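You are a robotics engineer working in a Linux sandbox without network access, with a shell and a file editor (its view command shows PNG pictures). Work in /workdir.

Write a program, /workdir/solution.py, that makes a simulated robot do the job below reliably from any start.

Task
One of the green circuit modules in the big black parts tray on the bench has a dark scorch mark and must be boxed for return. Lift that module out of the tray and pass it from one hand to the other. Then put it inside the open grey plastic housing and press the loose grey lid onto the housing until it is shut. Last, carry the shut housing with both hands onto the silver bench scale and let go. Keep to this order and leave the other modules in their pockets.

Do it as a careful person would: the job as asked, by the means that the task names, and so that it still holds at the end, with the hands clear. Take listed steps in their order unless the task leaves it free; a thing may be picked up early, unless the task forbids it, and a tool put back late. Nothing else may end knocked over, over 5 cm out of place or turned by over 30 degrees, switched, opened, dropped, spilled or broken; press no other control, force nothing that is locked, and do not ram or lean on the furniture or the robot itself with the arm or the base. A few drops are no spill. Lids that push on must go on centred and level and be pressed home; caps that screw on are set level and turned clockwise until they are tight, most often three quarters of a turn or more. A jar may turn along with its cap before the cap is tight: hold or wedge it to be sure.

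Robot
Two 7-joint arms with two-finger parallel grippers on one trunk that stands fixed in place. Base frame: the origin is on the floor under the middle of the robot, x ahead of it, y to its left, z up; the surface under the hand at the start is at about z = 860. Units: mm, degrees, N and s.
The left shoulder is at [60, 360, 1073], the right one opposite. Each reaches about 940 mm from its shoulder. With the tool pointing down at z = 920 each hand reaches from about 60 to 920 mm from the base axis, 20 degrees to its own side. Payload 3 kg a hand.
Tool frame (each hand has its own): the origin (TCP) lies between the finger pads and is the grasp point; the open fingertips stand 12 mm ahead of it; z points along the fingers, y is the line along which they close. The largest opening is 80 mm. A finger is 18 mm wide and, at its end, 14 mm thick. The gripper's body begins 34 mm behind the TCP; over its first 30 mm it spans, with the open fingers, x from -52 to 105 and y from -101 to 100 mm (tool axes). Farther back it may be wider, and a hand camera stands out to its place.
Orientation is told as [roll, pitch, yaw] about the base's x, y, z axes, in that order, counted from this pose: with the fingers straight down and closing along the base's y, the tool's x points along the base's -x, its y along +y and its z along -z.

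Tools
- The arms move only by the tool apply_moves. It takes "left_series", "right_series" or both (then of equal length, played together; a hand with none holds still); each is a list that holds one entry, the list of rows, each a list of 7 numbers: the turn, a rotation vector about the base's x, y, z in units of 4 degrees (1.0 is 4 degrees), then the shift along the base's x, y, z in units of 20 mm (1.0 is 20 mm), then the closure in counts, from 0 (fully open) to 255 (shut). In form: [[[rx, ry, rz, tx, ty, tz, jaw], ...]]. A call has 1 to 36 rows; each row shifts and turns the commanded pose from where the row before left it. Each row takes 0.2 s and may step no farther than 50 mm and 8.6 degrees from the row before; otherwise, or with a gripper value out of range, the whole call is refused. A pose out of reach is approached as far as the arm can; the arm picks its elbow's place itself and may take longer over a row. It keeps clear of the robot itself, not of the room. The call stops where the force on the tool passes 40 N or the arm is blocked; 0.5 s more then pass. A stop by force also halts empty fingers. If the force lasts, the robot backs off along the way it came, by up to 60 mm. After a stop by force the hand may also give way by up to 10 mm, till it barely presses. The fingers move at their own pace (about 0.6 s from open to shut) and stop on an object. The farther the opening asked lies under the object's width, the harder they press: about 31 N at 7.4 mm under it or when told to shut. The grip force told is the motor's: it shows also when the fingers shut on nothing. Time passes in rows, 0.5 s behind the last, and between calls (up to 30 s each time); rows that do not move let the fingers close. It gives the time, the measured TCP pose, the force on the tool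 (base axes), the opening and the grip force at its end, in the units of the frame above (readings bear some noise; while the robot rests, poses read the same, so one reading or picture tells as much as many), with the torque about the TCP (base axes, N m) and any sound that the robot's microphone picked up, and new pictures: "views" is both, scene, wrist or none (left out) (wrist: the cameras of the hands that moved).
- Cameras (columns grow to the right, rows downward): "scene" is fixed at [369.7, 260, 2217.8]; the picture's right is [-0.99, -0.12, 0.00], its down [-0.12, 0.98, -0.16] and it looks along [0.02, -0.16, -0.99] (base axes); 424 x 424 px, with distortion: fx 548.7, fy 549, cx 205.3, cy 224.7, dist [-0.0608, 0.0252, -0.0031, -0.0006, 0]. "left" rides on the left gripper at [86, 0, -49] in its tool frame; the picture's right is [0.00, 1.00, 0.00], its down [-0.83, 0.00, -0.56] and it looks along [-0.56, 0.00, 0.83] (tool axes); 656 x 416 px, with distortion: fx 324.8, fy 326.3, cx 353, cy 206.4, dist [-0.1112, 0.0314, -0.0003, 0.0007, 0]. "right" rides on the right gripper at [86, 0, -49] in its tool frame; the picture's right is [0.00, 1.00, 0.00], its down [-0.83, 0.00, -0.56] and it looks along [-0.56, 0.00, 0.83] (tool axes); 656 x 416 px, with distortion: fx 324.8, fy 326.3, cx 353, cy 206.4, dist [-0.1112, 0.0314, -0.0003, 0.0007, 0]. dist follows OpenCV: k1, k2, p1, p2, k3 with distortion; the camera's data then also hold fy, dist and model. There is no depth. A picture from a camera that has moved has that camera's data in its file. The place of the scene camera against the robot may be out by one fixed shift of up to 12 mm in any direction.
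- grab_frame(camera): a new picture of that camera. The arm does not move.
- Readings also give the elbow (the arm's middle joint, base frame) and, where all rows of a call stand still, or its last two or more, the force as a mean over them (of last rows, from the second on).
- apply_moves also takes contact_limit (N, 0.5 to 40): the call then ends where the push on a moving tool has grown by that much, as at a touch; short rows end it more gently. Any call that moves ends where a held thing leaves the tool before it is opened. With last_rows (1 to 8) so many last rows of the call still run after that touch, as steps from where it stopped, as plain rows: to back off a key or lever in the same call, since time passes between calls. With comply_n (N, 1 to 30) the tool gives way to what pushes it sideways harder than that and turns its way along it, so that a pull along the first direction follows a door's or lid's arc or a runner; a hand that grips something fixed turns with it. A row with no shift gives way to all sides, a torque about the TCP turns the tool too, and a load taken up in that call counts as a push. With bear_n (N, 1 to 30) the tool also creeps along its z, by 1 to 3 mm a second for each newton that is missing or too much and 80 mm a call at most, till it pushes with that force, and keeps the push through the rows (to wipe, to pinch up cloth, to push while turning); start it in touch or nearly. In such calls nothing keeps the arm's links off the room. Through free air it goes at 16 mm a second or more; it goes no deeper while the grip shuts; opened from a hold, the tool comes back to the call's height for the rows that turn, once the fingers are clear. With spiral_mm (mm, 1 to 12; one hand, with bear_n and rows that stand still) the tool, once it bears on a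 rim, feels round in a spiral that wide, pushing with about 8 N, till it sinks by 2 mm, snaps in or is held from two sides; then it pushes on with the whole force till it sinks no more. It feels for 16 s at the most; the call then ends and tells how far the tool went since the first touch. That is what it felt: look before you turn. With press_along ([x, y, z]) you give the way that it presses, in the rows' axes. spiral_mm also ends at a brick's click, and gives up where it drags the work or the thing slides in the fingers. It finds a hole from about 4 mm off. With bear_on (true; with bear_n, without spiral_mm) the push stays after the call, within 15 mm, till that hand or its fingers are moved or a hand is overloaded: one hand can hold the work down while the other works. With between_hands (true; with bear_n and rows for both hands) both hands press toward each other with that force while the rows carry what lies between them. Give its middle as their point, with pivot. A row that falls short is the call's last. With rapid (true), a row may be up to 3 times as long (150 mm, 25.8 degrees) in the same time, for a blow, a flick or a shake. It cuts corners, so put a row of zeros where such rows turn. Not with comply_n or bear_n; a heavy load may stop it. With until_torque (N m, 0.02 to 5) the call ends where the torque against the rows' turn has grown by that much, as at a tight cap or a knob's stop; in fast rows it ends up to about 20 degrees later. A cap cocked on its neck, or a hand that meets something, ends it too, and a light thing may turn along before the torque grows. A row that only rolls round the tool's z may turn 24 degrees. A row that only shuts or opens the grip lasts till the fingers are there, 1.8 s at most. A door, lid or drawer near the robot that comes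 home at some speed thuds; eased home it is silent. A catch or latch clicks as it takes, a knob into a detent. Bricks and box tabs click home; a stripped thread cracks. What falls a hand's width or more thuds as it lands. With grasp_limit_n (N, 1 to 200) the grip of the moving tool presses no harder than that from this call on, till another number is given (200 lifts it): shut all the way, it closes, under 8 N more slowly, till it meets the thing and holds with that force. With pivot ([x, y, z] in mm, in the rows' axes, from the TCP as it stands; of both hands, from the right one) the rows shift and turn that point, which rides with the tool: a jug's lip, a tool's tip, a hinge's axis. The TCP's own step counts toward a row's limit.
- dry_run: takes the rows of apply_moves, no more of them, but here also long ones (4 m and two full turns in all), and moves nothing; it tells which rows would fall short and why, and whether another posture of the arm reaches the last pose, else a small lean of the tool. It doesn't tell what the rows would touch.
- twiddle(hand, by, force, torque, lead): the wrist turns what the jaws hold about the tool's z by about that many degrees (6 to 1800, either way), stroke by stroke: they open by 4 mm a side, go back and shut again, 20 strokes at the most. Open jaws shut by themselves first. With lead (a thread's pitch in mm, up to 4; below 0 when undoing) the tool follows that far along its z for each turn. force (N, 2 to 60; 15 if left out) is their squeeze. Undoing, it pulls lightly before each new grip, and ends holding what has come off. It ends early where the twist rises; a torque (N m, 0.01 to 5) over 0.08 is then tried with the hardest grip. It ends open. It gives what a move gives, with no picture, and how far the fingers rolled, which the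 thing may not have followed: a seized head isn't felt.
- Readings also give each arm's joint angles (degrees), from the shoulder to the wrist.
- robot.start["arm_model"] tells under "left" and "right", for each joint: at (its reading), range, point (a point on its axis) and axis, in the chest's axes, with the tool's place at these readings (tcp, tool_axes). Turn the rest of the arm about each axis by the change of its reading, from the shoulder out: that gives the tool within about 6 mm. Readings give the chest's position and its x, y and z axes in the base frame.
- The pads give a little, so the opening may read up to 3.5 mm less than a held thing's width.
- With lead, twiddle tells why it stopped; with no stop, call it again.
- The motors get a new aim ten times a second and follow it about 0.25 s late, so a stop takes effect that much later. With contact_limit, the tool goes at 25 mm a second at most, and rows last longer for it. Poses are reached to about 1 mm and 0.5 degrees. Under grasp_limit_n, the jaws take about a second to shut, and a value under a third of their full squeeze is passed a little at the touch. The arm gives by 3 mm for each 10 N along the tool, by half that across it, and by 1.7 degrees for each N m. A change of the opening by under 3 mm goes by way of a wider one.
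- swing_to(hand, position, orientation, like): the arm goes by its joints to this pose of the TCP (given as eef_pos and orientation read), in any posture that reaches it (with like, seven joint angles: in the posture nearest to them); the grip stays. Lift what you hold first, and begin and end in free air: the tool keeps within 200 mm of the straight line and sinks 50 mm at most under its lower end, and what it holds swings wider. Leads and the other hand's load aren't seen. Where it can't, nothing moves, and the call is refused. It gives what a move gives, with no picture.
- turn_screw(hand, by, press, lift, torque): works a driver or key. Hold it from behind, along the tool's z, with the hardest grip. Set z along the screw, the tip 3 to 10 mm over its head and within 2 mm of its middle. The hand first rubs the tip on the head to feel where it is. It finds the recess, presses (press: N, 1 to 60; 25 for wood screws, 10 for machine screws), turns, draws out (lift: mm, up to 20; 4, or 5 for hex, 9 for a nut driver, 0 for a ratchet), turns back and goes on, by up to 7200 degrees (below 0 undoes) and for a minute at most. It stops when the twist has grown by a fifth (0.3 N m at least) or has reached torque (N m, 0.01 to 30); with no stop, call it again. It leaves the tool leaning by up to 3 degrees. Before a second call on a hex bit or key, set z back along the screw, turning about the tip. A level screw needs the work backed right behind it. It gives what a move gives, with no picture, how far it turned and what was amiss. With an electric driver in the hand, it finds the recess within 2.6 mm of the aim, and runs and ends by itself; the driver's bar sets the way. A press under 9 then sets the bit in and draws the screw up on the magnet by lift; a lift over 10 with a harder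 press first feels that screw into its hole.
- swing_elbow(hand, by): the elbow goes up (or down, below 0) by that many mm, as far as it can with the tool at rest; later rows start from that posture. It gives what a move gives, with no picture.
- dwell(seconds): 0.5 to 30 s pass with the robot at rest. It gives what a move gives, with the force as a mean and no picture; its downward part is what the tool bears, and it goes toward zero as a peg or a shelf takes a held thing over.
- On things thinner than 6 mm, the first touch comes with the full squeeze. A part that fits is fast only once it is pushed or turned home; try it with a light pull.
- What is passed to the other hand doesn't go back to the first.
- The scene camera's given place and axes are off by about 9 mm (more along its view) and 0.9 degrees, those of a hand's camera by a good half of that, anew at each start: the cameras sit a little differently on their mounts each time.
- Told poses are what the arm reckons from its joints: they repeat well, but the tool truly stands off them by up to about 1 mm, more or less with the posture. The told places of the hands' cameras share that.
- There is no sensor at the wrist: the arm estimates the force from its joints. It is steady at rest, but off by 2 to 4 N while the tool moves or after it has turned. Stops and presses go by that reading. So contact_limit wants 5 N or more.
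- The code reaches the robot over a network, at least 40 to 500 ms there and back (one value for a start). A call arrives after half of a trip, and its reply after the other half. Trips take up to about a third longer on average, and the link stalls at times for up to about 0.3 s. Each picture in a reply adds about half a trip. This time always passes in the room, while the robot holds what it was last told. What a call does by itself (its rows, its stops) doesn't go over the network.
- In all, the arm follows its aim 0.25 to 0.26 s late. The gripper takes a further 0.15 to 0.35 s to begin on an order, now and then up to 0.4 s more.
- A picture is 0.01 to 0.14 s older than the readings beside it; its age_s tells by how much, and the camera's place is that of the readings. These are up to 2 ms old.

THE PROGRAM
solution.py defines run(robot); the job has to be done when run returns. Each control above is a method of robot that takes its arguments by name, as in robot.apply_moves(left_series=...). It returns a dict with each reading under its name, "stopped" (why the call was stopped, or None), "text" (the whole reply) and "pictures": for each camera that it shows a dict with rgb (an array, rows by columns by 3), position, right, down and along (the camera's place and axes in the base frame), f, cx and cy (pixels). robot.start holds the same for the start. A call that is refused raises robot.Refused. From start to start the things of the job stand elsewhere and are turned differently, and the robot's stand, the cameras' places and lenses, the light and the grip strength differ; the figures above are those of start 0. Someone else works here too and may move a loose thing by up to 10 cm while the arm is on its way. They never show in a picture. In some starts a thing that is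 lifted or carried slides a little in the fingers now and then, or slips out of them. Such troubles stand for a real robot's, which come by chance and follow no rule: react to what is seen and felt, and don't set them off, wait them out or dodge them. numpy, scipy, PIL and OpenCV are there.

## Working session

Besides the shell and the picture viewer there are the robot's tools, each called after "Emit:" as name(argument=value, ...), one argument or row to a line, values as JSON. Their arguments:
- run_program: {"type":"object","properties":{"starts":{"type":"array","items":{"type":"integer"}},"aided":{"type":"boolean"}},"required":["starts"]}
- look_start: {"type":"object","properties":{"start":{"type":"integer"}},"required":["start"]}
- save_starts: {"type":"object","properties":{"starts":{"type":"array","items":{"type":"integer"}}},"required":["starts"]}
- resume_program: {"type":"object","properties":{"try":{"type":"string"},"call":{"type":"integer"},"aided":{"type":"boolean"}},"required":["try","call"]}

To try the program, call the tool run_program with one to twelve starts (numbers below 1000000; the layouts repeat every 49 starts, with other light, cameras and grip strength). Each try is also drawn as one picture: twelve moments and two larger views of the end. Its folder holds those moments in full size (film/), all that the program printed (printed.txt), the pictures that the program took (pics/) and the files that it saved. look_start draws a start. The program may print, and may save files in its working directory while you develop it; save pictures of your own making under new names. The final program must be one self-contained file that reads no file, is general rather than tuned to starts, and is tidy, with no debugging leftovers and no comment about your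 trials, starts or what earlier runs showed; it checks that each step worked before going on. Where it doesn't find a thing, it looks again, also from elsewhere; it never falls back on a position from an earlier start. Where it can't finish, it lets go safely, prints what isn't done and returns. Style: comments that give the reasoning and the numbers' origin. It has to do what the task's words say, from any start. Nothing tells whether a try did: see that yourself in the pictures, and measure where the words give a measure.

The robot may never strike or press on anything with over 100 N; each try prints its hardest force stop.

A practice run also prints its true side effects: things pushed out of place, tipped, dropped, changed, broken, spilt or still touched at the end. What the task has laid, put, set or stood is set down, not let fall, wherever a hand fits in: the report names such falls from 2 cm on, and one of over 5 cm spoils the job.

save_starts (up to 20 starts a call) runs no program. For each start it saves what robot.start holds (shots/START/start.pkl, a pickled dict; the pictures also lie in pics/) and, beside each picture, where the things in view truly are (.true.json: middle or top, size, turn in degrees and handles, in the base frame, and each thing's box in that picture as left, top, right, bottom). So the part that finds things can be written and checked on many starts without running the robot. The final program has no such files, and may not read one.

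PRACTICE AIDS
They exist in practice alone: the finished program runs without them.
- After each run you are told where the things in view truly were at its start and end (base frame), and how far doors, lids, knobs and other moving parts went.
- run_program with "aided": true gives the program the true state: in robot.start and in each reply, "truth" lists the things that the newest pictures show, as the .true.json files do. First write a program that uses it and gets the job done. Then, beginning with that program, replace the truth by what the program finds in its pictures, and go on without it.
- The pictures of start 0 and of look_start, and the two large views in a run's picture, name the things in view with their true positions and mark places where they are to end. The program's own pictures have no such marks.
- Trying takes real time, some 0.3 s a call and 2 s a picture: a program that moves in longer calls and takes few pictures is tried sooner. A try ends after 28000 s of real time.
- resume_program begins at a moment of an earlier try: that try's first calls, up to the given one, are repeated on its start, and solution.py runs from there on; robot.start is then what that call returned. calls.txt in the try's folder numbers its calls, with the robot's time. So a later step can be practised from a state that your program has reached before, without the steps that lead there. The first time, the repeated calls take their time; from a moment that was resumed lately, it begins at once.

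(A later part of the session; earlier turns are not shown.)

Emit:
run_program(
  starts=[47,0,4,24,51,52,55,56,57,58,59,60],
  aided=true,
)

```text
start 47: the program ran to its end; ended at 315 s after 145 calls; force stops 0; side effects: none; picture: runs/017_start47/film.png
truly, at the start (base frame, mm): scorched control module middle [664.0, 170.0, 924.0], turned 0.0 degrees; module housing middle [314.0, 228.0, 879.0], turned 153.0 degrees; bench scale middle [375.0, 487.0, 869.0], turned 45.0 degrees; bench scale tare button middle [475.0, 465.0, 879.0], slid to -0.0 (shut 0.0, open 2.0); green test button middle [595.0, 417.0, 921.0], slid to -0.0 (shut 0.0, open 4.0); yellow lot label middle [582.0, 195.0, 906.0], turned -90.0 degrees; tester power switch middle [595.0, 575.0, 927.0], turned to 0.0 degrees (shut 0.0, open 90.0); housing lid middle [400.0, -180.0, 913.0], turned -90.0 degrees; control module middle [664.0, -151.0, 924.0], turned 0.0 degrees; control module middle [767.0, 10.0, 924.0], turned 0.0 degrees; duct tape middle [380.0, -180.0, 884.0], turned -90.0 degrees; tester lid middle [746.0, 495.0, 963.0], turned to 0.0 degrees (shut 0.0, open 100.0); sprung test probes middle [735.0, 494.0, 935.0], slid to -0.0 (shut 0.0, open 5.0)
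truly, at the end (base frame, mm): scorched control module middle [380.0, 488.0, 897.0], turned -28.0 degrees; module housing middle [378.0, 490.0, 897.0], turned 152.0 degrees; bench scale middle [375.0, 487.0, 869.0], turned 45.0 degrees; housing lid middle [378.0, 490.0, 914.0], turned -29.0 degrees; bench scale tare button middle [475.0, 465.0, 879.0], slid to -0.0 (shut 0.0, open 2.0); tester power switch middle [595.0, 575.0, 927.0], turned to 0.0 degrees (shut 0.0, open 90.0); green test button middle [595.0, 417.0, 921.0], slid to -0.0 (shut 0.0, open 4.0); tester lid middle [746.0, 495.0, 963.0], turned to 0.0 degrees (shut 0.0, open 100.0); control module middle [664.0, -310.0, 924.0], turned 0.0 degrees; sprung test probes middle [735.0, 494.0, 935.0], slid to -0.0 (shut 0.0, open 5.0); duct tape middle [380.0, -180.0, 884.0], turned -90.0 degrees; yellow lot label middle [582.0, 195.0, 906.0], turned -90.0 degrees; control module middle [766.0, -310.0, 924.0], turned 0.0 degrees
truly, parts that move: bench scale tare button slides from 0 (shut) to 2 (open) mm: -0 at the start, -0 to -0 on the way, -0 at the end; green test button slides from 0 (shut) to 4 (open) mm: -0 at the start, -0 to -0 on the way, -0 at the end; tester power switch turns from 0 (shut) to 90 (open) degrees: 0 at the start, 0 to 0 on the way, 0 at the end; tester lid turns from 0 (shut) to 100 (open) degrees: 0 at the start, 0 to 0 on the way, 0 at the end; sprung test probes slides from 0 (shut) to 5 (open) mm: -0 at the start, -0 to -0 on the way, -0 at the end; right bench drawer slides from 0 (shut) to 220 (open) mm: 0 at the start, 0 to 0 on the way, 0 at the end
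Setback: the left hand has missed the housing

start 0: the program ran to its end; ended at 314 s after 142 calls; force stops 0; side effects: none; picture: runs/017_start0/film.png
truly, at the start (base frame, mm): scorched control module middle [684.0, 54.0, 924.0], turned 0.0 degrees; module housing middle [433.0, -11.0, 879.0], turned 92.0 degrees; bench scale middle [409.0, 260.0, 869.0], turned 21.0 degrees; housing lid middle [450.0, -230.0, 913.0], turned -90.0 degrees; bench scale tare button middle [491.0, 200.0, 879.0], slid to -0.0 (shut 0.0, open 2.0); yellow lot label middle [602.0, 79.0, 906.0], turned -90.0 degrees; green test button middle [645.0, 367.0, 921.0], slid to -0.0 (shut 0.0, open 4.0); control module middle [684.0, -267.0, 924.0], turned 0.0 degrees; duct tape middle [430.0, -230.0, 884.0], turned -90.0 degrees; control module middle [684.0, -426.0, 924.0], turned 0.0 degrees; tester lid middle [796.0, 445.0, 963.0], turned to 0.0 degrees (shut 0.0, open 100.0); sprung test probes middle [785.0, 444.0, 935.0], slid to -0.0 (shut 0.0, open 5.0); tester power switch middle [645.0, 525.0, 927.0], turned to 0.0 degrees (shut 0.0, open 90.0); control module middle [787.0, -106.0, 924.0], turned 0.0 degrees; control module middle [786.0, -426.0, 924.0], turned 0.0 degrees; control module middle [890.0, 53.0, 924.0], turned 0.0 degrees
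truly, at the end (base frame, mm): scorched control module middle [408.0, 259.0, 897.0], turned -59.0 degrees; module housing middle [410.0, 260.0, 897.0], turned 121.0 degrees; bench scale middle [409.0, 260.0, 869.0], turned 21.0 degrees; tester power switch middle [645.0, 525.0, 927.0], turned to 0.0 degrees (shut 0.0, open 90.0); control module middle [684.0, -426.0, 924.0], turned 0.0 degrees; housing lid middle [410.0, 260.0, 914.0], turned -59.0 degrees; green test button middle [645.0, 367.0, 921.0], slid to -0.0 (shut 0.0, open 4.0); duct tape middle [430.0, -230.0, 884.0], turned -90.0 degrees; control module middle [684.0, -267.0, 924.0], turned 0.0 degrees; bench scale tare button middle [491.0, 200.0, 879.0], slid to -0.0 (shut 0.0, open 2.0); tester lid middle [796.0, 445.0, 963.0], turned to 0.0 degrees (shut 0.0, open 100.0); sprung test probes middle [785.0, 444.0, 935.0], slid to -0.0 (shut 0.0, open 5.0); control module middle [786.0, -426.0, 924.0], turned 0.0 degrees
truly, parts that move: bench scale tare button slides from 0 (shut) to 2 (open) mm: -0 at the start, -0 to -0 on the way, -0 at the end; green test button slides from 0 (shut) to 4 (open) mm: -0 at the start, -0 to -0 on the way, -0 at the end; tester lid turns from 0 (shut) to 100 (open) degrees: 0 at the start, 0 to 0 on the way, 0 at the end; sprung test probes slides from 0 (shut) to 5 (open) mm: -0 at the start, -0 to -0 on the way, -0 at the end; tester power switch turns from 0 (shut) to 90 (open) degrees: 0 at the start, 0 to 0 on the way, 0 at the end; right bench drawer slides from 0 (shut) to 220 (open) mm: 0 at the start, 0 to 0 on the way, 0 at the end

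start 4: the program ran to its end; ended at 347 s after 142 calls; force stops 0; side effects: none; picture: runs/017_start4/film.png
truly, at the start (base frame, mm): scorched control module middle [689.0, 120.0, 924.0], turned 0.0 degrees; module housing middle [509.0, 74.0, 879.0], turned 93.0 degrees; bench scale middle [454.0, 374.0, 869.0], turned -163.0 degrees; green test button middle [695.0, 367.0, 921.0], slid to -0.0 (shut 0.0, open 4.0); housing lid middle [500.0, -230.0, 913.0], turned -90.0 degrees; control module middle [689.0, -201.0, 924.0], turned 0.0 degrees; duct tape middle [480.0, -230.0, 884.0], turned -90.0 degrees; tester power switch middle [695.0, 525.0, 927.0], turned to 0.0 degrees (shut 0.0, open 90.0); yellow lot label middle [607.0, 145.0, 906.0], turned -90.0 degrees; control module middle [792.0, -40.0, 924.0], turned 0.0 degrees; control module middle [689.0, -360.0, 924.0], turned 0.0 degrees; tester lid middle [846.0, 445.0, 963.0], turned to 0.0 degrees (shut 0.0, open 100.0); sprung test probes middle [835.0, 444.0, 935.0], slid to -0.0 (shut 0.0, open 5.0); control module middle [791.0, -360.0, 924.0], turned 0.0 degrees; control module middle [896.0, -201.0, 924.0], turned 0.0 degrees
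truly, at the end (base frame, mm): scorched control module middle [458.0, 377.0, 897.0], turned 144.0 degrees; module housing middle [457.0, 376.0, 897.0], turned 143.0 degrees; bench scale middle [454.0, 374.0, 869.0], turned -163.0 degrees; housing lid middle [457.0, 376.0, 914.0], turned 143.0 degrees; bench scale tare button middle [377.0, 441.0, 879.0], slid to -0.0 (shut 0.0, open 2.0); tester power switch middle [695.0, 525.0, 927.0], turned to 0.0 degrees (shut 0.0, open 90.0); control module middle [690.0, -360.0, 924.0], turned 0.0 degrees; duct tape middle [480.0, -230.0, 884.0], turned -90.0 degrees; green test button middle [695.0, 367.0, 921.0], slid to -0.0 (shut 0.0, open 4.0); control module middle [792.0, -360.0, 924.0], turned 0.0 degrees; control module middle [689.0, -201.0, 924.0], turned 0.0 degrees
truly, parts that move: green test button slides from 0 (shut) to 4 (open) mm: -0 at the start, -0 to -0 on the way, -0 at the end; tester power switch turns from 0 (shut) to 90 (open) degrees: 0 at the start, 0 to 0 on the way, 0 at the end; tester lid turns from 0 (shut) to 100 (open) degrees: 0 at the start, 0 to 0 on the way, 0 at the end; sprung test probes slides from 0 (shut) to 5 (open) mm: -0 at the start, -0 to -0 on the way, -0 at the end; bench scale tare button slides from 0 (shut) to 2 (open) mm: -0 at the start, -0 to -0 on the way, -0 at the end

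start 24: the program ran to its end; ended at 329 s after 143 calls; force stops 0; side effects: none; picture: runs/017_start24/film.png
truly, at the start (base frame, mm): scorched control module middle [634.0, 139.0, 924.0], turned 0.0 degrees; module housing middle [349.0, 46.0, 879.0], turned 118.0 degrees; bench scale middle [360.0, 460.0, 869.0], turned -14.0 degrees; control module middle [634.0, -182.0, 924.0], turned 0.0 degrees; green test button middle [595.0, 467.0, 921.0], slid to -0.0 (shut 0.0, open 4.0); control module middle [737.0, -21.0, 924.0], turned 0.0 degrees; housing lid middle [400.0, -130.0, 913.0], turned -90.0 degrees; control module middle [634.0, -341.0, 924.0], turned 0.0 degrees; tester lid middle [746.0, 545.0, 963.0], turned to 0.0 degrees (shut 0.0, open 100.0); control module middle [841.0, -182.0, 924.0], turned 0.0 degrees; sprung test probes middle [734.0, 545.0, 935.0], slid to -0.0 (shut 0.0, open 5.0); control module middle [736.0, -341.0, 924.0], turned 0.0 degrees; tester power switch middle [595.0, 625.0, 927.0], turned to 0.0 degrees (shut 0.0, open 90.0); bench scale tare button middle [392.0, 363.0, 879.0], slid to -0.0 (shut 0.0, open 2.0); duct tape middle [380.0, -130.0, 884.0], turned -90.0 degrees; bench parts tray middle [840.0, -101.0, 912.0], turned 0.0 degrees
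truly, at the end (base frame, mm): scorched control module middle [357.0, 464.0, 897.0], turned -48.0 degrees; module housing middle [358.0, 460.0, 897.0], turned 132.0 degrees; bench scale middle [360.0, 460.0, 869.0], turned -14.0 degrees; housing lid middle [358.0, 460.0, 914.0], turned -48.0 degrees; green test button middle [595.0, 467.0, 921.0], slid to -0.0 (shut 0.0, open 4.0); tester power switch middle [595.0, 625.0, 927.0], turned to 0.0 degrees (shut 0.0, open 90.0); bench scale tare button middle [392.0, 363.0, 879.0], slid to -0.0 (shut 0.0, open 2.0); control module middle [634.0, -341.0, 924.0], turned 0.0 degrees; tester lid middle [746.0, 545.0, 963.0], turned to 0.0 degrees (shut 0.0, open 100.0); sprung test probes middle [734.0, 545.0, 935.0], slid to -0.0 (shut 0.0, open 5.0); control module middle [736.0, -341.0, 924.0], turned 0.0 degrees; control module middle [634.0, -182.0, 924.0], turned 0.0 degrees; duct tape middle [380.0, -130.0, 884.0], turned -90.0 degrees; yellow lot label middle [552.0, 164.0, 906.0], turned -90.0 degrees
truly, parts that move: green test button slides from 0 (shut) to 4 (open) mm: -0 at the start, -0 to -0 on the way, -0 at the end; tester lid turns from 0 (shut) to 100 (open) degrees: 0 at the start, 0 to 0 on the way, 0 at the end; sprung test probes slides from 0 (shut) to 5 (open) mm: -0 at the start, -0 to -0 on the way, -0 at the end; tester power switch turns from 0 (shut) to 90 (open) degrees: 0 at the start, 0 to 0 on the way, 0 at the end; bench scale tare button slides from 0 (shut) to 2 (open) mm: -0 at the start, -0 to -0 on the way, -0 at the end; right bench drawer slides from 0 (shut) to 220 (open) mm: 0 at the start, 0 to 0 on the way, 0 at the end; middle bench drawer slides from 0 (shut) to 220 (open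) mm: 0 at the start, 0 to 0 on the way, 0 at the end
Setback: the left hand has missed the housing

start 51: the program ran to its end; ended at 303 s after 128 calls; force stops 0; side effects: none; picture: runs/017_start51/film.png
truly, at the start (base frame, mm): scorched control module middle [684.0, 102.0, 924.0], turned 0.0 degrees; module housing middle [388.0, 31.0, 879.0], turned -12.0 degrees; bench scale middle [381.0, 318.0, 869.0], turned -172.0 degrees; control module middle [684.0, -219.0, 924.0], turned 0.0 degrees; yellow lot label middle [602.0, 127.0, 906.0], turned -90.0 degrees; green test button middle [645.0, 417.0, 921.0], slid to -0.0 (shut 0.0, open 4.0); control module middle [684.0, -378.0, 924.0], turned 0.0 degrees; housing lid middle [450.0, -180.0, 913.0], turned -90.0 degrees; control module middle [787.0, -58.0, 924.0], turned 0.0 degrees; control module middle [786.0, -378.0, 924.0], turned 0.0 degrees; duct tape middle [430.0, -180.0, 884.0], turned -90.0 degrees; control module middle [891.0, -219.0, 924.0], turned 0.0 degrees; bench parts tray middle [890.0, -138.0, 912.0], turned 0.0 degrees; control module middle [890.0, -379.0, 924.0], turned 0.0 degrees; tester lid middle [796.0, 495.0, 963.0], turned to 0.0 degrees (shut 0.0, open 100.0); tester power switch middle [645.0, 575.0, 927.0], turned to 0.0 degrees (shut 0.0, open 90.0)
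truly, at the end (base frame, mm): scorched control module middle [385.0, 315.0, 897.0], turned 166.0 degrees; module housing middle [382.0, 313.0, 897.0], turned -15.0 degrees; bench scale middle [381.0, 318.0, 869.0], turned -172.0 degrees; bench scale tare button middle [315.0, 395.0, 879.0], slid to -0.0 (shut 0.0, open 2.0); housing lid middle [382.0, 313.0, 914.0], turned 165.0 degrees; tester power switch middle [645.0, 575.0, 927.0], turned to 0.0 degrees (shut 0.0, open 90.0); green test button middle [645.0, 417.0, 921.0], slid to -0.0 (shut 0.0, open 4.0); control module middle [684.0, -378.0, 924.0], turned 0.0 degrees; duct tape middle [430.0, -180.0, 884.0], turned -90.0 degrees; tester lid middle [796.0, 495.0, 963.0], turned to 0.0 degrees (shut 0.0, open 100.0); sprung test probes middle [785.0, 494.0, 935.0], slid to -0.0 (shut 0.0, open 5.0); control module middle [786.0, -378.0, 924.0], turned 0.0 degrees; control module middle [684.0, -219.0, 924.0], turned 0.0 degrees
truly, parts that move: green test button slides from 0 (shut) to 4 (open) mm: -0 at the start, -0 to -0 on the way, -0 at the end; tester lid turns from 0 (shut) to 100 (open) degrees: 0 at the start, 0 to 0 on the way, 0 at the end; tester power switch turns from 0 (shut) to 90 (open) degrees: 0 at the start, 0 to 0 on the way, 0 at the end; sprung test probes slides from 0 (shut) to 5 (open) mm: -0 at the start, -0 to -0 on the way, -0 at the end; bench scale tare button slides from 0 (shut) to 2 (open) mm: -0 at the start, -0 to -0 on the way, -0 at the end; right bench drawer slides from 0 (shut) to 220 (open) mm: 0 at the start, 0 to 0 on the way, 0 at the end

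start 52: the program ran to its end; ended at 252 s after 128 calls; force stops 0; side effects: none; picture: runs/017_start52/film.png
truly, at the start (base frame, mm): scorched control module middle [681.0, 220.0, 924.0], turned 0.0 degrees; module housing middle [339.0, 37.0, 879.0], turned 47.0 degrees; bench scale middle [448.0, 228.0, 869.0], turned -84.0 degrees; green test button middle [595.0, 467.0, 921.0], slid to -0.0 (shut 0.0, open 4.0); yellow lot label middle [599.0, 245.0, 906.0], turned -90.0 degrees; housing lid middle [400.0, -130.0, 913.0], turned -90.0 degrees; tester lid middle [746.0, 545.0, 963.0], turned to 0.0 degrees (shut 0.0, open 100.0); control module middle [681.0, -101.0, 924.0], turned 0.0 degrees; sprung test probes middle [734.0, 545.0, 935.0], slid to -0.0 (shut 0.0, open 5.0); tester power switch middle [595.0, 625.0, 927.0], turned to 0.0 degrees (shut 0.0, open 90.0); duct tape middle [380.0, -130.0, 884.0], turned -90.0 degrees; control module middle [681.0, -260.0, 924.0], turned 0.0 degrees; bench scale tare button middle [369.0, 164.0, 879.0], slid to -0.0 (shut 0.0, open 2.0); control module middle [783.0, -260.0, 924.0], turned 0.0 degrees; control module middle [887.0, 219.0, 924.0], turned 0.0 degrees; control module middle [784.0, 60.0, 924.0], turned 0.0 degrees
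truly, at the end (base frame, mm): scorched control module middle [451.0, 226.0, 897.0], turned -131.0 degrees; module housing middle [451.0, 225.0, 897.0], turned 49.0 degrees; bench scale middle [448.0, 228.0, 869.0], turned -84.0 degrees; green test button middle [595.0, 467.0, 921.0], slid to -0.0 (shut 0.0, open 4.0); tester lid middle [746.0, 545.0, 963.0], turned to 0.0 degrees (shut 0.0, open 100.0); housing lid middle [451.0, 225.0, 914.0], turned -131.0 degrees; sprung test probes middle [734.0, 545.0, 935.0], slid to -0.0 (shut 0.0, open 5.0); yellow lot label middle [599.0, 245.0, 906.0], turned -90.0 degrees; control module middle [681.0, -260.0, 924.0], turned 0.0 degrees; bench scale tare button middle [369.0, 164.0, 879.0], slid to -0.0 (shut 0.0, open 2.0); duct tape middle [380.0, -130.0, 884.0], turned -90.0 degrees
truly, parts that move: green test button slides from 0 (shut) to 4 (open) mm: -0 at the start, -0 to -0 on the way, -0 at the end; tester lid turns from 0 (shut) to 100 (open) degrees: 0 at the start, 0 to 0 on the way, 0 at the end; sprung test probes slides from 0 (shut) to 5 (open) mm: -0 at the start, -0 to -0 on the way, -0 at the end; tester power switch turns from 0 (shut) to 90 (open) degrees: 0 at the start, 0 to 0 on the way, 0 at the end; bench scale tare button slides from 0 (shut) to 2 (open) mm: -0 at the start, -0 to -0 on the way, -0 at the end; right bench drawer slides from 0 (shut) to 220 (open) mm: 0 at the start, 0 to 0 on the way, 0 at the end

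start 55: the program ran to its end; ended at 344 s after 145 calls; force stops 0; side effects: none; picture: runs/017_start55/film.png
truly, at the start (base frame, mm): scorched control module middle [734.0, 81.0, 924.0], turned 0.0 degrees; module housing middle [489.0, 42.0, 879.0], turned -94.0 degrees; bench scale middle [504.0, 331.0, 869.0], turned 156.0 degrees; housing lid middle [500.0, -180.0, 913.0], turned -90.0 degrees; duct tape middle [480.0, -180.0, 884.0], turned -90.0 degrees; control module middle [734.0, -240.0, 924.0], turned 0.0 degrees; bench scale tare button middle [488.0, 432.0, 879.0], slid to -0.0 (shut 0.0, open 2.0); control module middle [837.0, -79.0, 924.0], turned 0.0 degrees; green test button middle [695.0, 417.0, 921.0], slid to -0.0 (shut 0.0, open 4.0); control module middle [734.0, -399.0, 924.0], turned 0.0 degrees; yellow lot label middle [652.0, 106.0, 906.0], turned -90.0 degrees; control module middle [836.0, -399.0, 924.0], turned 0.0 degrees; tester power switch middle [695.0, 575.0, 927.0], turned to 0.0 degrees (shut 0.0, open 90.0); control module middle [941.0, -240.0, 924.0], turned 0.0 degrees
truly, at the end (base frame, mm): scorched control module middle [508.0, 334.0, 897.0], turned 39.0 degrees; module housing middle [507.0, 336.0, 897.0], turned -140.0 degrees; bench scale middle [504.0, 331.0, 869.0], turned 156.0 degrees; bench scale tare button middle [488.0, 432.0, 879.0], slid to -0.0 (shut 0.0, open 2.0); housing lid middle [507.0, 336.0, 914.0], turned 40.0 degrees; tester power switch middle [695.0, 575.0, 927.0], turned to 0.0 degrees (shut 0.0, open 90.0); green test button middle [695.0, 417.0, 921.0], slid to -0.0 (shut 0.0, open 4.0); control module middle [734.0, -399.0, 924.0], turned 0.0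 degrees; duct tape middle [480.0, -180.0, 884.0], turned -90.0 degrees; control module middle [734.0, -240.0, 924.0], turned 0.0 degrees
truly, parts that move: bench scale tare button slides from 0 (shut) to 2 (open) mm: -0 at the start, -0 to -0 on the way, -0 at the end; green test button slides from 0 (shut) to 4 (open) mm: -0 at the start, -0 to -0 on the way, -0 at the end; tester power switch turns from 0 (shut) to 90 (open) degrees: 0 at the start, 0 to 0 on the way, 0 at the end; right bench drawer slides from 0 (shut) to 220 (open) mm: 0 at the start, 0 to 0 on the way, 0 at the end; tester lid turns from 0 (shut) to 100 (open) degrees: 0 at the start, 0 to 0 on the way, 0 at the end; sprung test probes slides from 0 (shut) to 5 (open) mm: -0 at the start, -0 to -0 on the way, -0 at the end

start 56: the program ran to its end; ended at 288 s after 132 calls; force stops 0; side effects: none; picture: runs/017_start56/film.png
truly, at the start (base frame, mm): scorched control module middle [684.0, 262.0, 924.0], turned 0.0 degrees; module housing middle [384.0, 99.0, 879.0], turned 53.0 degrees; bench scale middle [383.0, 368.0, 869.0], turned 177.0 degrees; control module middle [684.0, -59.0, 924.0], turned 0.0 degrees; control module middle [684.0, -218.0, 924.0], turned 0.0 degrees; housing lid middle [450.0, -130.0, 913.0], turned -90.0 degrees; bench scale tare button middle [332.0, 457.0, 879.0], slid to -0.0 (shut 0.0, open 2.0); control module middle [786.0, -218.0, 924.0], turned 0.0 degrees; yellow lot label middle [602.0, 287.0, 906.0], turned -90.0 degrees; duct tape middle [430.0, -130.0, 884.0], turned -90.0 degrees; control module middle [787.0, 102.0, 924.0], turned 0.0 degrees; green test button middle [645.0, 467.0, 921.0], slid to -0.0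 (shut 0.0, open 4.0); control module middle [891.0, -59.0, 924.0], turned 0.0 degrees; control module middle [890.0, -219.0, 924.0], turned 0.0 degrees; bench parts tray middle [890.0, 22.0, 912.0], turned 0.0 degrees; tester power switch middle [645.0, 625.0, 927.0], turned to 0.0 degrees (shut 0.0, open 90.0)
truly, at the end (base frame, mm): scorched control module middle [385.0, 369.0, 897.0], turned 56.0 degrees; module housing middle [384.0, 372.0, 897.0], turned 55.0 degrees; bench scale middle [383.0, 368.0, 869.0], turned 177.0 degrees; housing lid middle [384.0, 372.0, 914.0], turned 56.0 degrees; bench scale tare button middle [332.0, 457.0, 879.0], slid to -0.0 (shut 0.0, open 2.0); green test button middle [645.0, 467.0, 921.0], slid to -0.0 (shut 0.0, open 4.0); tester power switch middle [645.0, 625.0, 927.0], turned to 0.0 degrees (shut 0.0, open 90.0); yellow lot label middle [602.0, 287.0, 906.0], turned -90.0 degrees; tester lid middle [796.0, 545.0, 963.0], turned to 0.0 degrees (shut 0.0, open 100.0); sprung test probes middle [784.0, 545.0, 935.0], slid to -0.0 (shut 0.0, open 5.0); control module middle [684.0, -218.0, 924.0], turned 0.0 degrees; duct tape middle [430.0, -130.0, 884.0], turned -90.0 degrees
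truly, parts that move: bench scale tare button slides from 0 (shut) to 2 (open) mm: -0 at the start, -0 to -0 on the way, -0 at the end; green test button slides from 0 (shut) to 4 (open) mm: -0 at the start, -0 to -0 on the way, -0 at the end; tester power switch turns from 0 (shut) to 90 (open) degrees: 0 at the start, 0 to 0 on the way, 0 at the end; right bench drawer slides from 0 (shut) to 220 (open) mm: 0 at the start, 0 to 0 on the way, 0 at the end; tester lid turns from 0 (shut) to 100 (open) degrees: 0 at the start, 0 to 0 on the way, 0 at the end; sprung test probes slides from 0 (shut) to 5 (open) mm: -0 at the start, -0 to -0 on the way, -0 at the end

start 57: the program ran to its end; ended at 279 s after 129 calls; force stops 0; side effects: none; picture: runs/017_start57/film.png
truly, at the start (base frame, mm): scorched control module middle [769.0, 120.0, 924.0], turned 0.0 degrees; module housing middle [402.0, -62.0, 879.0], turned -8.0 degrees; bench scale middle [478.0, 330.0, 869.0], turned 164.0 degrees; housing lid middle [500.0, -230.0, 913.0], turned -90.0 degrees; yellow lot label middle [687.0, 145.0, 906.0], turned -90.0 degrees; green test button middle [695.0, 367.0, 921.0], slid to -0.0 (shut 0.0, open 4.0); duct tape middle [480.0, -230.0, 884.0], turned -90.0 degrees; control module middle [769.0, -201.0, 924.0], turned 0.0 degrees; control module middle [769.0, -360.0, 924.0], turned 0.0 degrees; tester lid middle [846.0, 445.0, 963.0], turned to 0.0 degrees (shut 0.0, open 100.0); sprung test probes middle [835.0, 444.0, 935.0], slid to -0.0 (shut 0.0, open 5.0); tester power switch middle [695.0, 525.0, 927.0], turned to 0.0 degrees (shut 0.0, open 90.0)
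truly, at the end (base frame, mm): scorched control module middle [478.0, 330.0, 897.0], turned 171.0 degrees; module housing middle [480.0, 327.0, 897.0], turned -10.0 degrees; bench scale middle [478.0, 330.0, 869.0], turned 164.0 degrees; bench scale tare button middle [448.0, 427.0, 879.0], slid to -0.0 (shut 0.0, open 2.0); housing lid middle [480.0, 327.0, 914.0], turned 170.0 degrees; tester power switch middle [695.0, 525.0, 927.0], turned to 0.0 degrees (shut 0.0, open 90.0); duct tape middle [480.0, -230.0, 884.0], turned -90.0 degrees; green test button middle [695.0, 367.0, 921.0], slid to -0.0 (shut 0.0, open 4.0); control module middle [769.0, -360.0, 924.0], turned 0.0 degrees
truly, parts that move: green test button slides from 0 (shut) to 4 (open) mm: -0 at the start, -0 to -0 on the way, -0 at the end; tester lid turns from 0 (shut) to 100 (open) degrees: 0 at the start, 0 to 0 on the way, 0 at the end; sprung test probes slides from 0 (shut) to 5 (open) mm: -0 at the start, -0 to -0 on the way, -0 at the end; tester power switch turns from 0 (shut) to 90 (open) degrees: 0 at the start, 0 to 0 on the way, 0 at the end; bench scale tare button slides from 0 (shut) to 2 (open) mm: -0 at the start, -0 to -0 on the way, -0 at the end; right bench drawer slides from 0 (shut) to 220 (open) mm: 0 at the start, 0 to 0 on the way, 0 at the end

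start 58: the program ran to its end; ended at 290 s after 131 calls; force stops 0; side effects: none; picture: runs/017_start58/film.png
truly, at the start (base frame, mm): scorched control module middle [724.0, 170.0, 924.0], turned 0.0 degrees; module housing middle [451.0, 55.0, 879.0], turned 49.0 degrees; bench scale middle [481.0, 320.0, 869.0], turned -152.0 degrees; control module middle [724.0, -151.0, 924.0], turned 0.0 degrees; housing lid middle [450.0, -180.0, 913.0], turned -90.0 degrees; control module middle [724.0, -310.0, 924.0], turned 0.0 degrees; duct tape middle [430.0, -180.0, 884.0], turned -90.0 degrees; green test button middle [645.0, 417.0, 921.0], slid to -0.0 (shut 0.0, open 4.0); control module middle [827.0, 10.0, 924.0], turned 0.0 degrees; yellow lot label middle [642.0, 195.0, 906.0], turned -90.0 degrees; bench scale tare button middle [392.0, 370.0, 879.0], slid to -0.0 (shut 0.0, open 2.0); control module middle [826.0, -310.0, 924.0], turned 0.0 degrees; control module middle [931.0, -151.0, 924.0], turned 0.0 degrees; tester power switch middle [645.0, 575.0, 927.0], turned to 0.0 degrees (shut 0.0, open 90.0); tester lid middle [796.0, 495.0, 963.0], turned to 0.0 degrees (shut 0.0, open 100.0); bench parts tray middle [930.0, -70.0, 912.0], turned 0.0 degrees
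truly, at the end (base frame, mm): scorched control module middle [480.0, 321.0, 897.0], turned 52.0 degrees; module housing middle [479.0, 324.0, 897.0], turned 52.0 degrees; bench scale middle [481.0, 320.0, 869.0], turned -152.0 degrees; bench scale tare button middle [392.0, 370.0, 879.0], slid to -0.0 (shut 0.0, open 2.0); housing lid middle [479.0, 324.0, 914.0], turned 52.0 degrees; tester power switch middle [645.0, 575.0, 927.0], turned to 0.0 degrees (shut 0.0, open 90.0); green test button middle [645.0, 417.0, 921.0], slid to -0.0 (shut 0.0, open 4.0); duct tape middle [430.0, -180.0, 884.0], turned -90.0 degrees; control module middle [724.0, -310.0, 924.0], turned 0.0 degrees; tester lid middle [796.0, 495.0, 963.0], turned to 0.0 degrees (shut 0.0, open 100.0); sprung test probes middle [785.0, 494.0, 935.0], slid to -0.0 (shut 0.0, open 5.0)
truly, parts that move: green test button slides from 0 (shut) to 4 (open) mm: -0 at the start, -0 to -0 on the way, -0 at the end; bench scale tare button slides from 0 (shut) to 2 (open) mm: -0 at the start, -0 to -0 on the way, -0 at the end; tester power switch turns from 0 (shut) to 90 (open) degrees: 0 at the start, 0 to 0 on the way, 0 at the end; tester lid turns from 0 (shut) to 100 (open) degrees: 0 at the start, 0 to 0 on the way, 0 at the end; sprung test probes slides from 0 (shut) to 5 (open) mm: -0 at the start, -0 to -0 on the way, -0 at the end; right bench drawer slides from 0 (shut) to 220 (open) mm: 0 at the start, 0 to 0 on the way, 0 at the end; middle bench drawer slides from 0 (shut) to 220 (open) mm: 0 at the start, 0 to 0 on the way, 0 at the end

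start 59: the program ran to its end; ended at 332 s after 142 calls; force stops 0; side effects: none; picture: runs/017_start59/film.png
truly, at the start (base frame, mm): scorched control module middle [653.0, 170.0, 924.0], turned 0.0 degrees; module housing middle [408.0, 123.0, 879.0], turned -75.0 degrees; bench scale middle [417.0, 348.0, 869.0], turned -97.0 degrees; control module middle [653.0, -151.0, 924.0], turned 0.0 degrees; green test button middle [645.0, 417.0, 921.0], slid to -0.0 (shut 0.0, open 4.0); housing lid middle [450.0, -180.0, 913.0], turned -90.0 degrees; control module middle [653.0, -310.0, 924.0], turned 0.0 degrees; bench scale tare button middle [325.0, 304.0, 879.0], slid to -0.0 (shut 0.0, open 2.0); yellow lot label middle [571.0, 195.0, 906.0], turned -90.0 degrees; tester power switch middle [645.0, 575.0, 927.0], turned to 0.0 degrees (shut 0.0, open 90.0); duct tape middle [430.0, -180.0, 884.0], turned -90.0 degrees; control module middle [755.0, -310.0, 924.0], turned 0.0 degrees; control module middle [756.0, 10.0, 924.0], turned 0.0 degrees; tester lid middle [796.0, 495.0, 963.0], turned to 0.0 degrees (shut 0.0, open 100.0); control module middle [860.0, -151.0, 924.0], turned 0.0 degrees; sprung test probes middle [785.0, 494.0, 935.0], slid to -0.0 (shut 0.0, open 5.0)
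truly, at the end (base frame, mm): scorched control module middle [415.0, 345.0, 897.0], turned -56.0 degrees; module housing middle [416.0, 345.0, 897.0], turned -56.0 degrees; bench scale middle [417.0, 348.0, 869.0], turned -97.0 degrees; housing lid middle [416.0, 345.0, 914.0], turned -56.0 degrees; tester power switch middle [645.0, 575.0, 927.0], turned to 0.0 degrees (shut 0.0, open 90.0); green test button middle [645.0, 417.0, 921.0], slid to -0.0 (shut 0.0, open 4.0); bench scale tare button middle [325.0, 304.0, 879.0], slid to -0.0 (shut 0.0, open 2.0); control module middle [653.0, -310.0, 924.0], turned 0.0 degrees; duct tape middle [430.0, -180.0, 884.0], turned -90.0 degrees; tester lid middle [796.0, 495.0, 963.0], turned to 0.0 degrees (shut 0.0, open 100.0); sprung test probes middle [785.0, 494.0, 935.0], slid to -0.0 (shut 0.0, open 5.0); yellow lot label middle [571.0, 195.0, 906.0], turned -90.0 degrees; control module middle [755.0, -310.0, 924.0], turned 0.0 degrees
truly, parts that move: green test button slides from 0 (shut) to 4 (open) mm: -0 at the start, -0 to -0 on the way, -0 at the end; bench scale tare button slides from 0 (shut) to 2 (open) mm: -0 at the start, -0 to -0 on the way, -0 at the end; tester power switch turns from 0 (shut) to 90 (open) degrees: 0 at the start, 0 to 0 on the way, 0 at the end; tester lid turns from 0 (shut) to 100 (open) degrees: 0 at the start, 0 to 0 on the way, 0 at the end; sprung test probes slides from 0 (shut) to 5 (open) mm: -0 at the start, -0 to -0 on the way, -0 at the end; right bench drawer slides from 0 (shut) to 220 (open) mm: 0 at the start, 0 to 0 on the way, 0 at the end

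start 60: the program ran to its end; ended at 280 s after 128 calls; force stops 0; side effects: none; picture: runs/017_start60/film.png
truly, at the start (base frame, mm): scorched control module middle [727.0, 170.0, 924.0], turned 0.0 degrees; module housing middle [500.0, 75.0, 879.0], turned 145.0 degrees; bench scale middle [468.0, 350.0, 869.0], turned 102.0 degrees; housing lid middle [450.0, -180.0, 913.0], turned -90.0 degrees; duct tape middle [430.0, -180.0, 884.0], turned -90.0 degrees; yellow lot label middle [645.0, 195.0, 906.0], turned -90.0 degrees; control module middle [727.0, -151.0, 924.0], turned 0.0 degrees; bench scale tare button middle [541.0, 422.0, 879.0], slid to -0.0 (shut 0.0, open 2.0); green test button middle [645.0, 417.0, 921.0], slid to -0.0 (shut 0.0, open 4.0); control module middle [727.0, -310.0, 924.0], turned 0.0 degrees; control module middle [830.0, 10.0, 924.0], turned 0.0 degrees; tester power switch middle [645.0, 575.0, 927.0], turned to 0.0 degrees (shut 0.0, open 90.0); control module middle [829.0, -310.0, 924.0], turned 0.0 degrees; tester lid middle [796.0, 495.0, 963.0], turned to 0.0 degrees (shut 0.0, open 100.0); sprung test probes middle [785.0, 494.0, 935.0], slid to -0.0 (shut 0.0, open 5.0)
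truly, at the end (base frame, mm): scorched control module middle [473.0, 349.0, 897.0], turned 145.0 degrees; module housing middle [469.0, 351.0, 897.0], turned 145.0 degrees; bench scale middle [468.0, 350.0, 869.0], turned 102.0 degrees; housing lid middle [469.0, 351.0, 914.0], turned 145.0 degrees; bench scale tare button middle [541.0, 422.0, 879.0], slid to -0.0 (shut 0.0, open 2.0); tester power switch middle [645.0, 575.0, 927.0], turned to 0.0 degrees (shut 0.0, open 90.0); green test button middle [645.0, 417.0, 921.0], slid to -0.0 (shut 0.0, open 4.0); duct tape middle [430.0, -180.0, 884.0], turned -90.0 degrees; tester lid middle [796.0, 495.0, 963.0], turned to 0.0 degrees (shut 0.0, open 100.0); sprung test probes middle [785.0, 494.0, 935.0], slid to -0.0 (shut 0.0, open 5.0); control module middle [727.0, -310.0, 924.0], turned 0.0 degrees
truly, parts that move: bench scale tare button slides from 0 (shut) to 2 (open) mm: -0 at the start, -0 to -0 on the way, -0 at the end; green test button slides from 0 (shut) to 4 (open) mm: -0 at the start, -0 to -0 on the way, -0 at the end; tester power switch turns from 0 (shut) to 90 (open) degrees: 0 at the start, 0 to 0 on the way, 0 at the end; tester lid turns from 0 (shut) to 100 (open) degrees: 0 at the start, 0 to 0 on the way, 0 at the end; sprung test probes slides from 0 (shut) to 5 (open) mm: -0 at the start, -0 to -0 on the way, -0 at the end; right bench drawer slides from 0 (shut) to 220 (open) mm: 0 at the start, 0 to 0 on the way, 0 at the end
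```

```bash
cd /workdir && python3 tools/ev.py '017_*'
```

```text
== 017_start0
35 furniture err: edge -2 front -5 left 19 tester -19 -5
38 slide (array([ 0., 0., 0., 0., 0., 30.]), 3.5) cpu 1
70 pass_over module side q0.49 err [-1.4 -1.3 0.9] yaw 0.2 tilt 1.3/1 moved [-0.8 -0.2 1.7 0.1 -0.7 -0.1]
77 in_hand module side q0.49 err [-1.2 -1.3 0.6] yaw 0.5 tilt 15.9/16 vs nominal [ 1.4 -0.8 -0.2 -0.1 -0.4 0.1]
81 check_housing housing q0.48 err [-0.5 -1.1 0.7] yaw 0.8 tilt 0.3/0 moved [-0.7 -0.2 0.2 0. -0.1 0.1]
104 t224 shut_lid.put_lid_on.feel 11 r [491, -19, 909] F[0, -2, 0] w43 STOP row 5 (right hand): touch
109 t235 shut_lid.press_lid.feel 13 r [434, -15, 916] F[0, 1, 2] w0 STOP row 11 (right hand): touch HEARD snap
110 proud 0.7
cpu 16.538327717
== 017_start24
28 spot lid 1 q0.65 err [-0.5 -2. 1.4] yaw 0.2 tilt 2.9/0 cpu 9
33 spot scale 1 q0.51 err [-3.3 -2.5 0.6] yaw -0.3 tilt 0/0 cpu 1
35 furniture err: edge -2 front -5 left 2 tester -21 -3
38 slide (array([-26.8, 0.5, -0. , 0. , 0. , 0. ]), 3.5) cpu 1
PRINT Setback: the left hand has missed the housing
56 spot module 1 q0.67 err [-4.4 -0. 7.8] yaw -0.4 tilt 1.7/0 cpu 1
71 pass_over module side q0.49 err [-0.3 0. -0.1] yaw -0 tilt 1.8/1 moved [-0.3 0.2 0.7 0.3 -1. 0.1]
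78 in_hand module side q0.55 err [ 1.1 -3.6 -10.1] yaw 4.3 tilt 26.9/15 vs nominal [ 4.5 -0.4 -10.4 -0.3 -16. -0.1]
105 t239 shut_lid.put_lid_on.feel 11 r [399, 103, 908] F[0, -1, 0] w42.8 STOP row 6 (right hand): touch
110 t250 shut_lid.press_lid.feel 13 r [342, 112, 916] F[0, 0, 3] w0 STOP row 11 (right hand): touch HEARD snap
111 proud -0.3
cpu 34.413845676
== 017_start4
35 furniture err: edge 4 front 20 left 18 tester -17 2
38 slide (array([ -0.7, -12. , 0. , 0. , 0. , 50. ]), 3.5) cpu 1
55 spot module 6 q0.60 err [-1.2 1.1 7.7] yaw 0.3 tilt 1.8/0 cpu 21
57 spot module 1 q0.66 err [1.2 1.5 3.7] yaw 0.1 tilt 0.2/0 cpu 0
104 t260 shut_lid.put_lid_on.feel 12 r [438, 59, 909] F[-1, 0, 0] w42.8 STOP row 7 (right hand): touch
109 t271 shut_lid.press_lid.feel 13 r [494, 77, 916] F[-1, 2, 1] w0 STOP row 11 (right hand): touch HEARD snap
110 proud 0.2
118 spot shut housing 1 q0.66 err [-1.1 -3.3 -1. ] yaw 0.6 tilt 0.3/0 cpu 0
126 track shut housing q0.49 err [-1.8 -2.2 -0.1] yaw 0.4 tilt 0.2/0 moved [-0.7 1.1 1. 0.1 0. -0.1]
133 scale_is_under scale q0.60 err [-3.1 -1.2 0.5] yaw -0.1 tilt 0.9/0 moved [-0.7 -0.3 0.4 -1.2 -0.1 -0.3]
cpu 37.608846733
== 017_start47
36 furniture err: edge 4 front 1 left 7 tester -17 -3
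39 slide (array([ -0., 0., 0., 0., 0., -30.]), 3.5) cpu 1
PRINT Setback: the left hand has missed the housing
79 in_hand module side q0.39 err [-2.5 -1.1 -1.3] yaw 0.2 tilt 14.7/15 vs nominal [-1.2 0.2 -0.3 0.1 0.6 -0. ]
106 t227 shut_lid.put_lid_on.feel 11 r [410, 198, 909] F[-1, 2, 1] w42.8 STOP row 5 (right hand): touch
111 t238 shut_lid.press_lid.feel 13 r [359, 172, 916] F[0, -2, 4] w0 STOP row 11 (right hand): touch HEARD snap
112 proud 0.2
cpu 17.141296379
== 017_start51
28 spot lid 6 q0.63 err [ 0.5 -0.6 1.4] yaw -0.2 tilt 2.7/0 cpu 11
35 furniture err: edge 2 front 6 left 13 tester -21 -3
56 pass_over module side q0.43 err [ 0.2 -0.8 1.1] yaw -0.3 tilt 1.5/3 moved [ 0.5 -0.5 0.1 -0.2 0.1 0.1]
67 check_housing housing q0.49 err [-2.4 0.6 1.4] yaw -0.6 tilt 0.7/0 moved [-1.8 0.2 0.3 0.1 0.1 0. ]
90 t212 shut_lid.put_lid_on.feel 12 r [340, -6, 910] F[-1, -1, 2] w42.8 STOP row 4 (right hand): touch
95 t223 shut_lid.press_lid.feel 13 r [383, 31, 916] F[2, 0, 0] w0 STOP row 11 (right hand): touch HEARD snap
96 proud -0
cpu 32.96728915
== 017_start52
28 spot lid 1 q0.68 err [2.5 0.5 0. ] yaw -0.1 tilt 0.1/0 cpu 1
35 furniture err: edge 0 front -2 left -3 tester -19 -5
41 spot module 1 q0.69 err [-3.3 -2.6 9.9] yaw 0.4 tilt 6.1/0 cpu 1
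63 in_hand module side q0.44 err [-0.1 -0.3 0.7] yaw 0.4 tilt 18/18 vs nominal [ 0.6 0.4 -1.9 0. -4.3 0.1]
90 t171 shut_lid.put_lid_on.feel 12 r [348, -24, 910] F[0, 0, 3] w42.6 STOP row 5 (right hand): touch
95 t181 shut_lid.press_lid.feel 13 r [338, 33, 916] F[-1, 1, 1] w0 STOP row 10 (right hand): touch HEARD snap
96 proud 0.5
cpu 16.260304784
== 017_start55
28 spot lid 5 q0.60 err [ 0.9 -0.9 1.7] yaw -0.6 tilt 5.1/0 cpu 11
33 spot scale 1 q0.76 err [-3.1 1.5 0.6] yaw 0.1 tilt 0.6/0 cpu 0
35 furniture err: edge 2 front -1 left 14 tester -17 -5
38 slide (array([ 0., -0., 0., 0., 0., -30.]), 3.5) cpu 1
55 spot module 1 q0.65 err [ 2. -2.5 1. ] yaw -0.2 tilt 0.4/0 cpu 1
60 track module q0.65 err [-0.4 -3. 1.4] yaw -0.2 tilt 0.8/0 moved [-1.2 -1.1 0.9 -0.1 -0.4 -0.1]
78 in_hand module side q0.39 err [-0.2 -0.4 1.2] yaw 0.4 tilt 15.3/14 vs nominal [-0.4 0.3 0.3 0. -0.3 -0.1]
82 check_housing housing q0.34 err [-0.9 0.1 0.7] yaw -0.5 tilt 0.5/0 moved [-0.3 0.2 0.5 0. -0.1 -0. ]
107 t257 shut_lid.put_lid_on.feel 11 r [473, 103, 909] F[-1, 0, 2] w43 STOP row 5 (right hand): touch
112 t268 shut_lid.press_lid.feel 13 r [493, 49, 916] F[1, 1, 2] w0 STOP row 11 (right hand): touch HEARD snap
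113 proud -0
121 spot shut housing 1 q0.76 err [-0.4 -2.8 -1.5] yaw -0.3 tilt 0.2/0 cpu 1
cpu 27.310770366
== 017_start56
35 furniture err: edge 4 front -1 left -3 tester -17 -3
41 spot module 1 q0.64 err [-0.9 -0.4 0. ] yaw 0.3 tilt 5.8/0 cpu 14
56 pass_over module side q0.43 err [-0.9 -0.5 0.4] yaw -0.3 tilt 2.5/2 moved [-0.2 -0.2 1. 0.3 -0.2 -0.1]
94 t211 shut_lid.put_lid_on.feel 12 r [369, 158, 909] F[0, 0, 1] w42.8 STOP row 7 (right hand): touch
99 t221 shut_lid.press_lid.feel 13 r [386, 104, 916] F[1, -2, 1] w0 STOP row 11 (right hand): touch HEARD snap
100 proud -0.2
cpu 30.829409785
== 017_start57
35 furniture err: edge 2 front -4 left 10 tester -19 -4
90 t184 shut_lid.put_lid_on.feel 11 r [356, -102, 909] F[-1, -1, 2] w43 STOP row 5 (right hand): touch
95 t194 shut_lid.press_lid.feel 13 r [397, -62, 916] F[0, 2, 3] w0 STOP row 10 (right hand): touch HEARD snap
96 proud 0.1
cpu 16.100274419
== 017_start58
35 furniture err: edge 2 front 28 left 2 tester -19 -4
41 spot module 1 q0.65 err [-5.8 -1.6 10.9] yaw 1.6 tilt 4.4/0 cpu 18
92 t207 shut_lid.put_lid_on.feel 11 r [440, 115, 910] F[0, 1, 2] w42.9 STOP row 5 (right hand): touch
97 t218 shut_lid.press_lid.feel 14 r [455, 60, 916] F[0, -1, 1] w0 STOP row 12 (right hand): touch HEARD snap
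98 proud 0.4
cpu 32.411999378
== 017_start59
35 furniture err: edge -2 front -2 left 2 tester -21 -4
38 slide (array([-0., 0., 0., 0., 0., 20.]), 3.5) cpu 2
77 in_hand module side q0.49 err [0.1 0.7 0.9] yaw -0.4 tilt 16.1/16 vs nominal [ 1.3 0.2 -0.8 -0.1 -0.6 0.2]
81 check_housing housing q0.48 err [0.3 0.1 0.6] yaw -0.6 tilt 0.4/0 moved [-0.4 -0.3 0.2 0. -0. 0.1]
104 t232 shut_lid.put_lid_on.feel 11 r [467, 120, 909] F[0, 0, 0] w42.8 STOP row 6 (right hand): touch
109 t243 shut_lid.press_lid.feel 13 r [410, 122, 916] F[0, -2, 2] w0 STOP row 11 (right hand): touch HEARD snap
110 proud 0.1
cpu 24.759109749
== 017_start60
35 furniture err: edge -2 front 9 left 8 tester -19 -4
90 t191 shut_lid.put_lid_on.feel 12 r [440, 59, 908] F[-1, -1, 1] w43.1 STOP row 6 (right hand): touch
95 t202 shut_lid.press_lid.feel 13 r [496, 76, 916] F[1, 1, 3] w0 STOP row 11 (right hand): touch HEARD snap
96 proud 0.1
cpu 14.603244908
```

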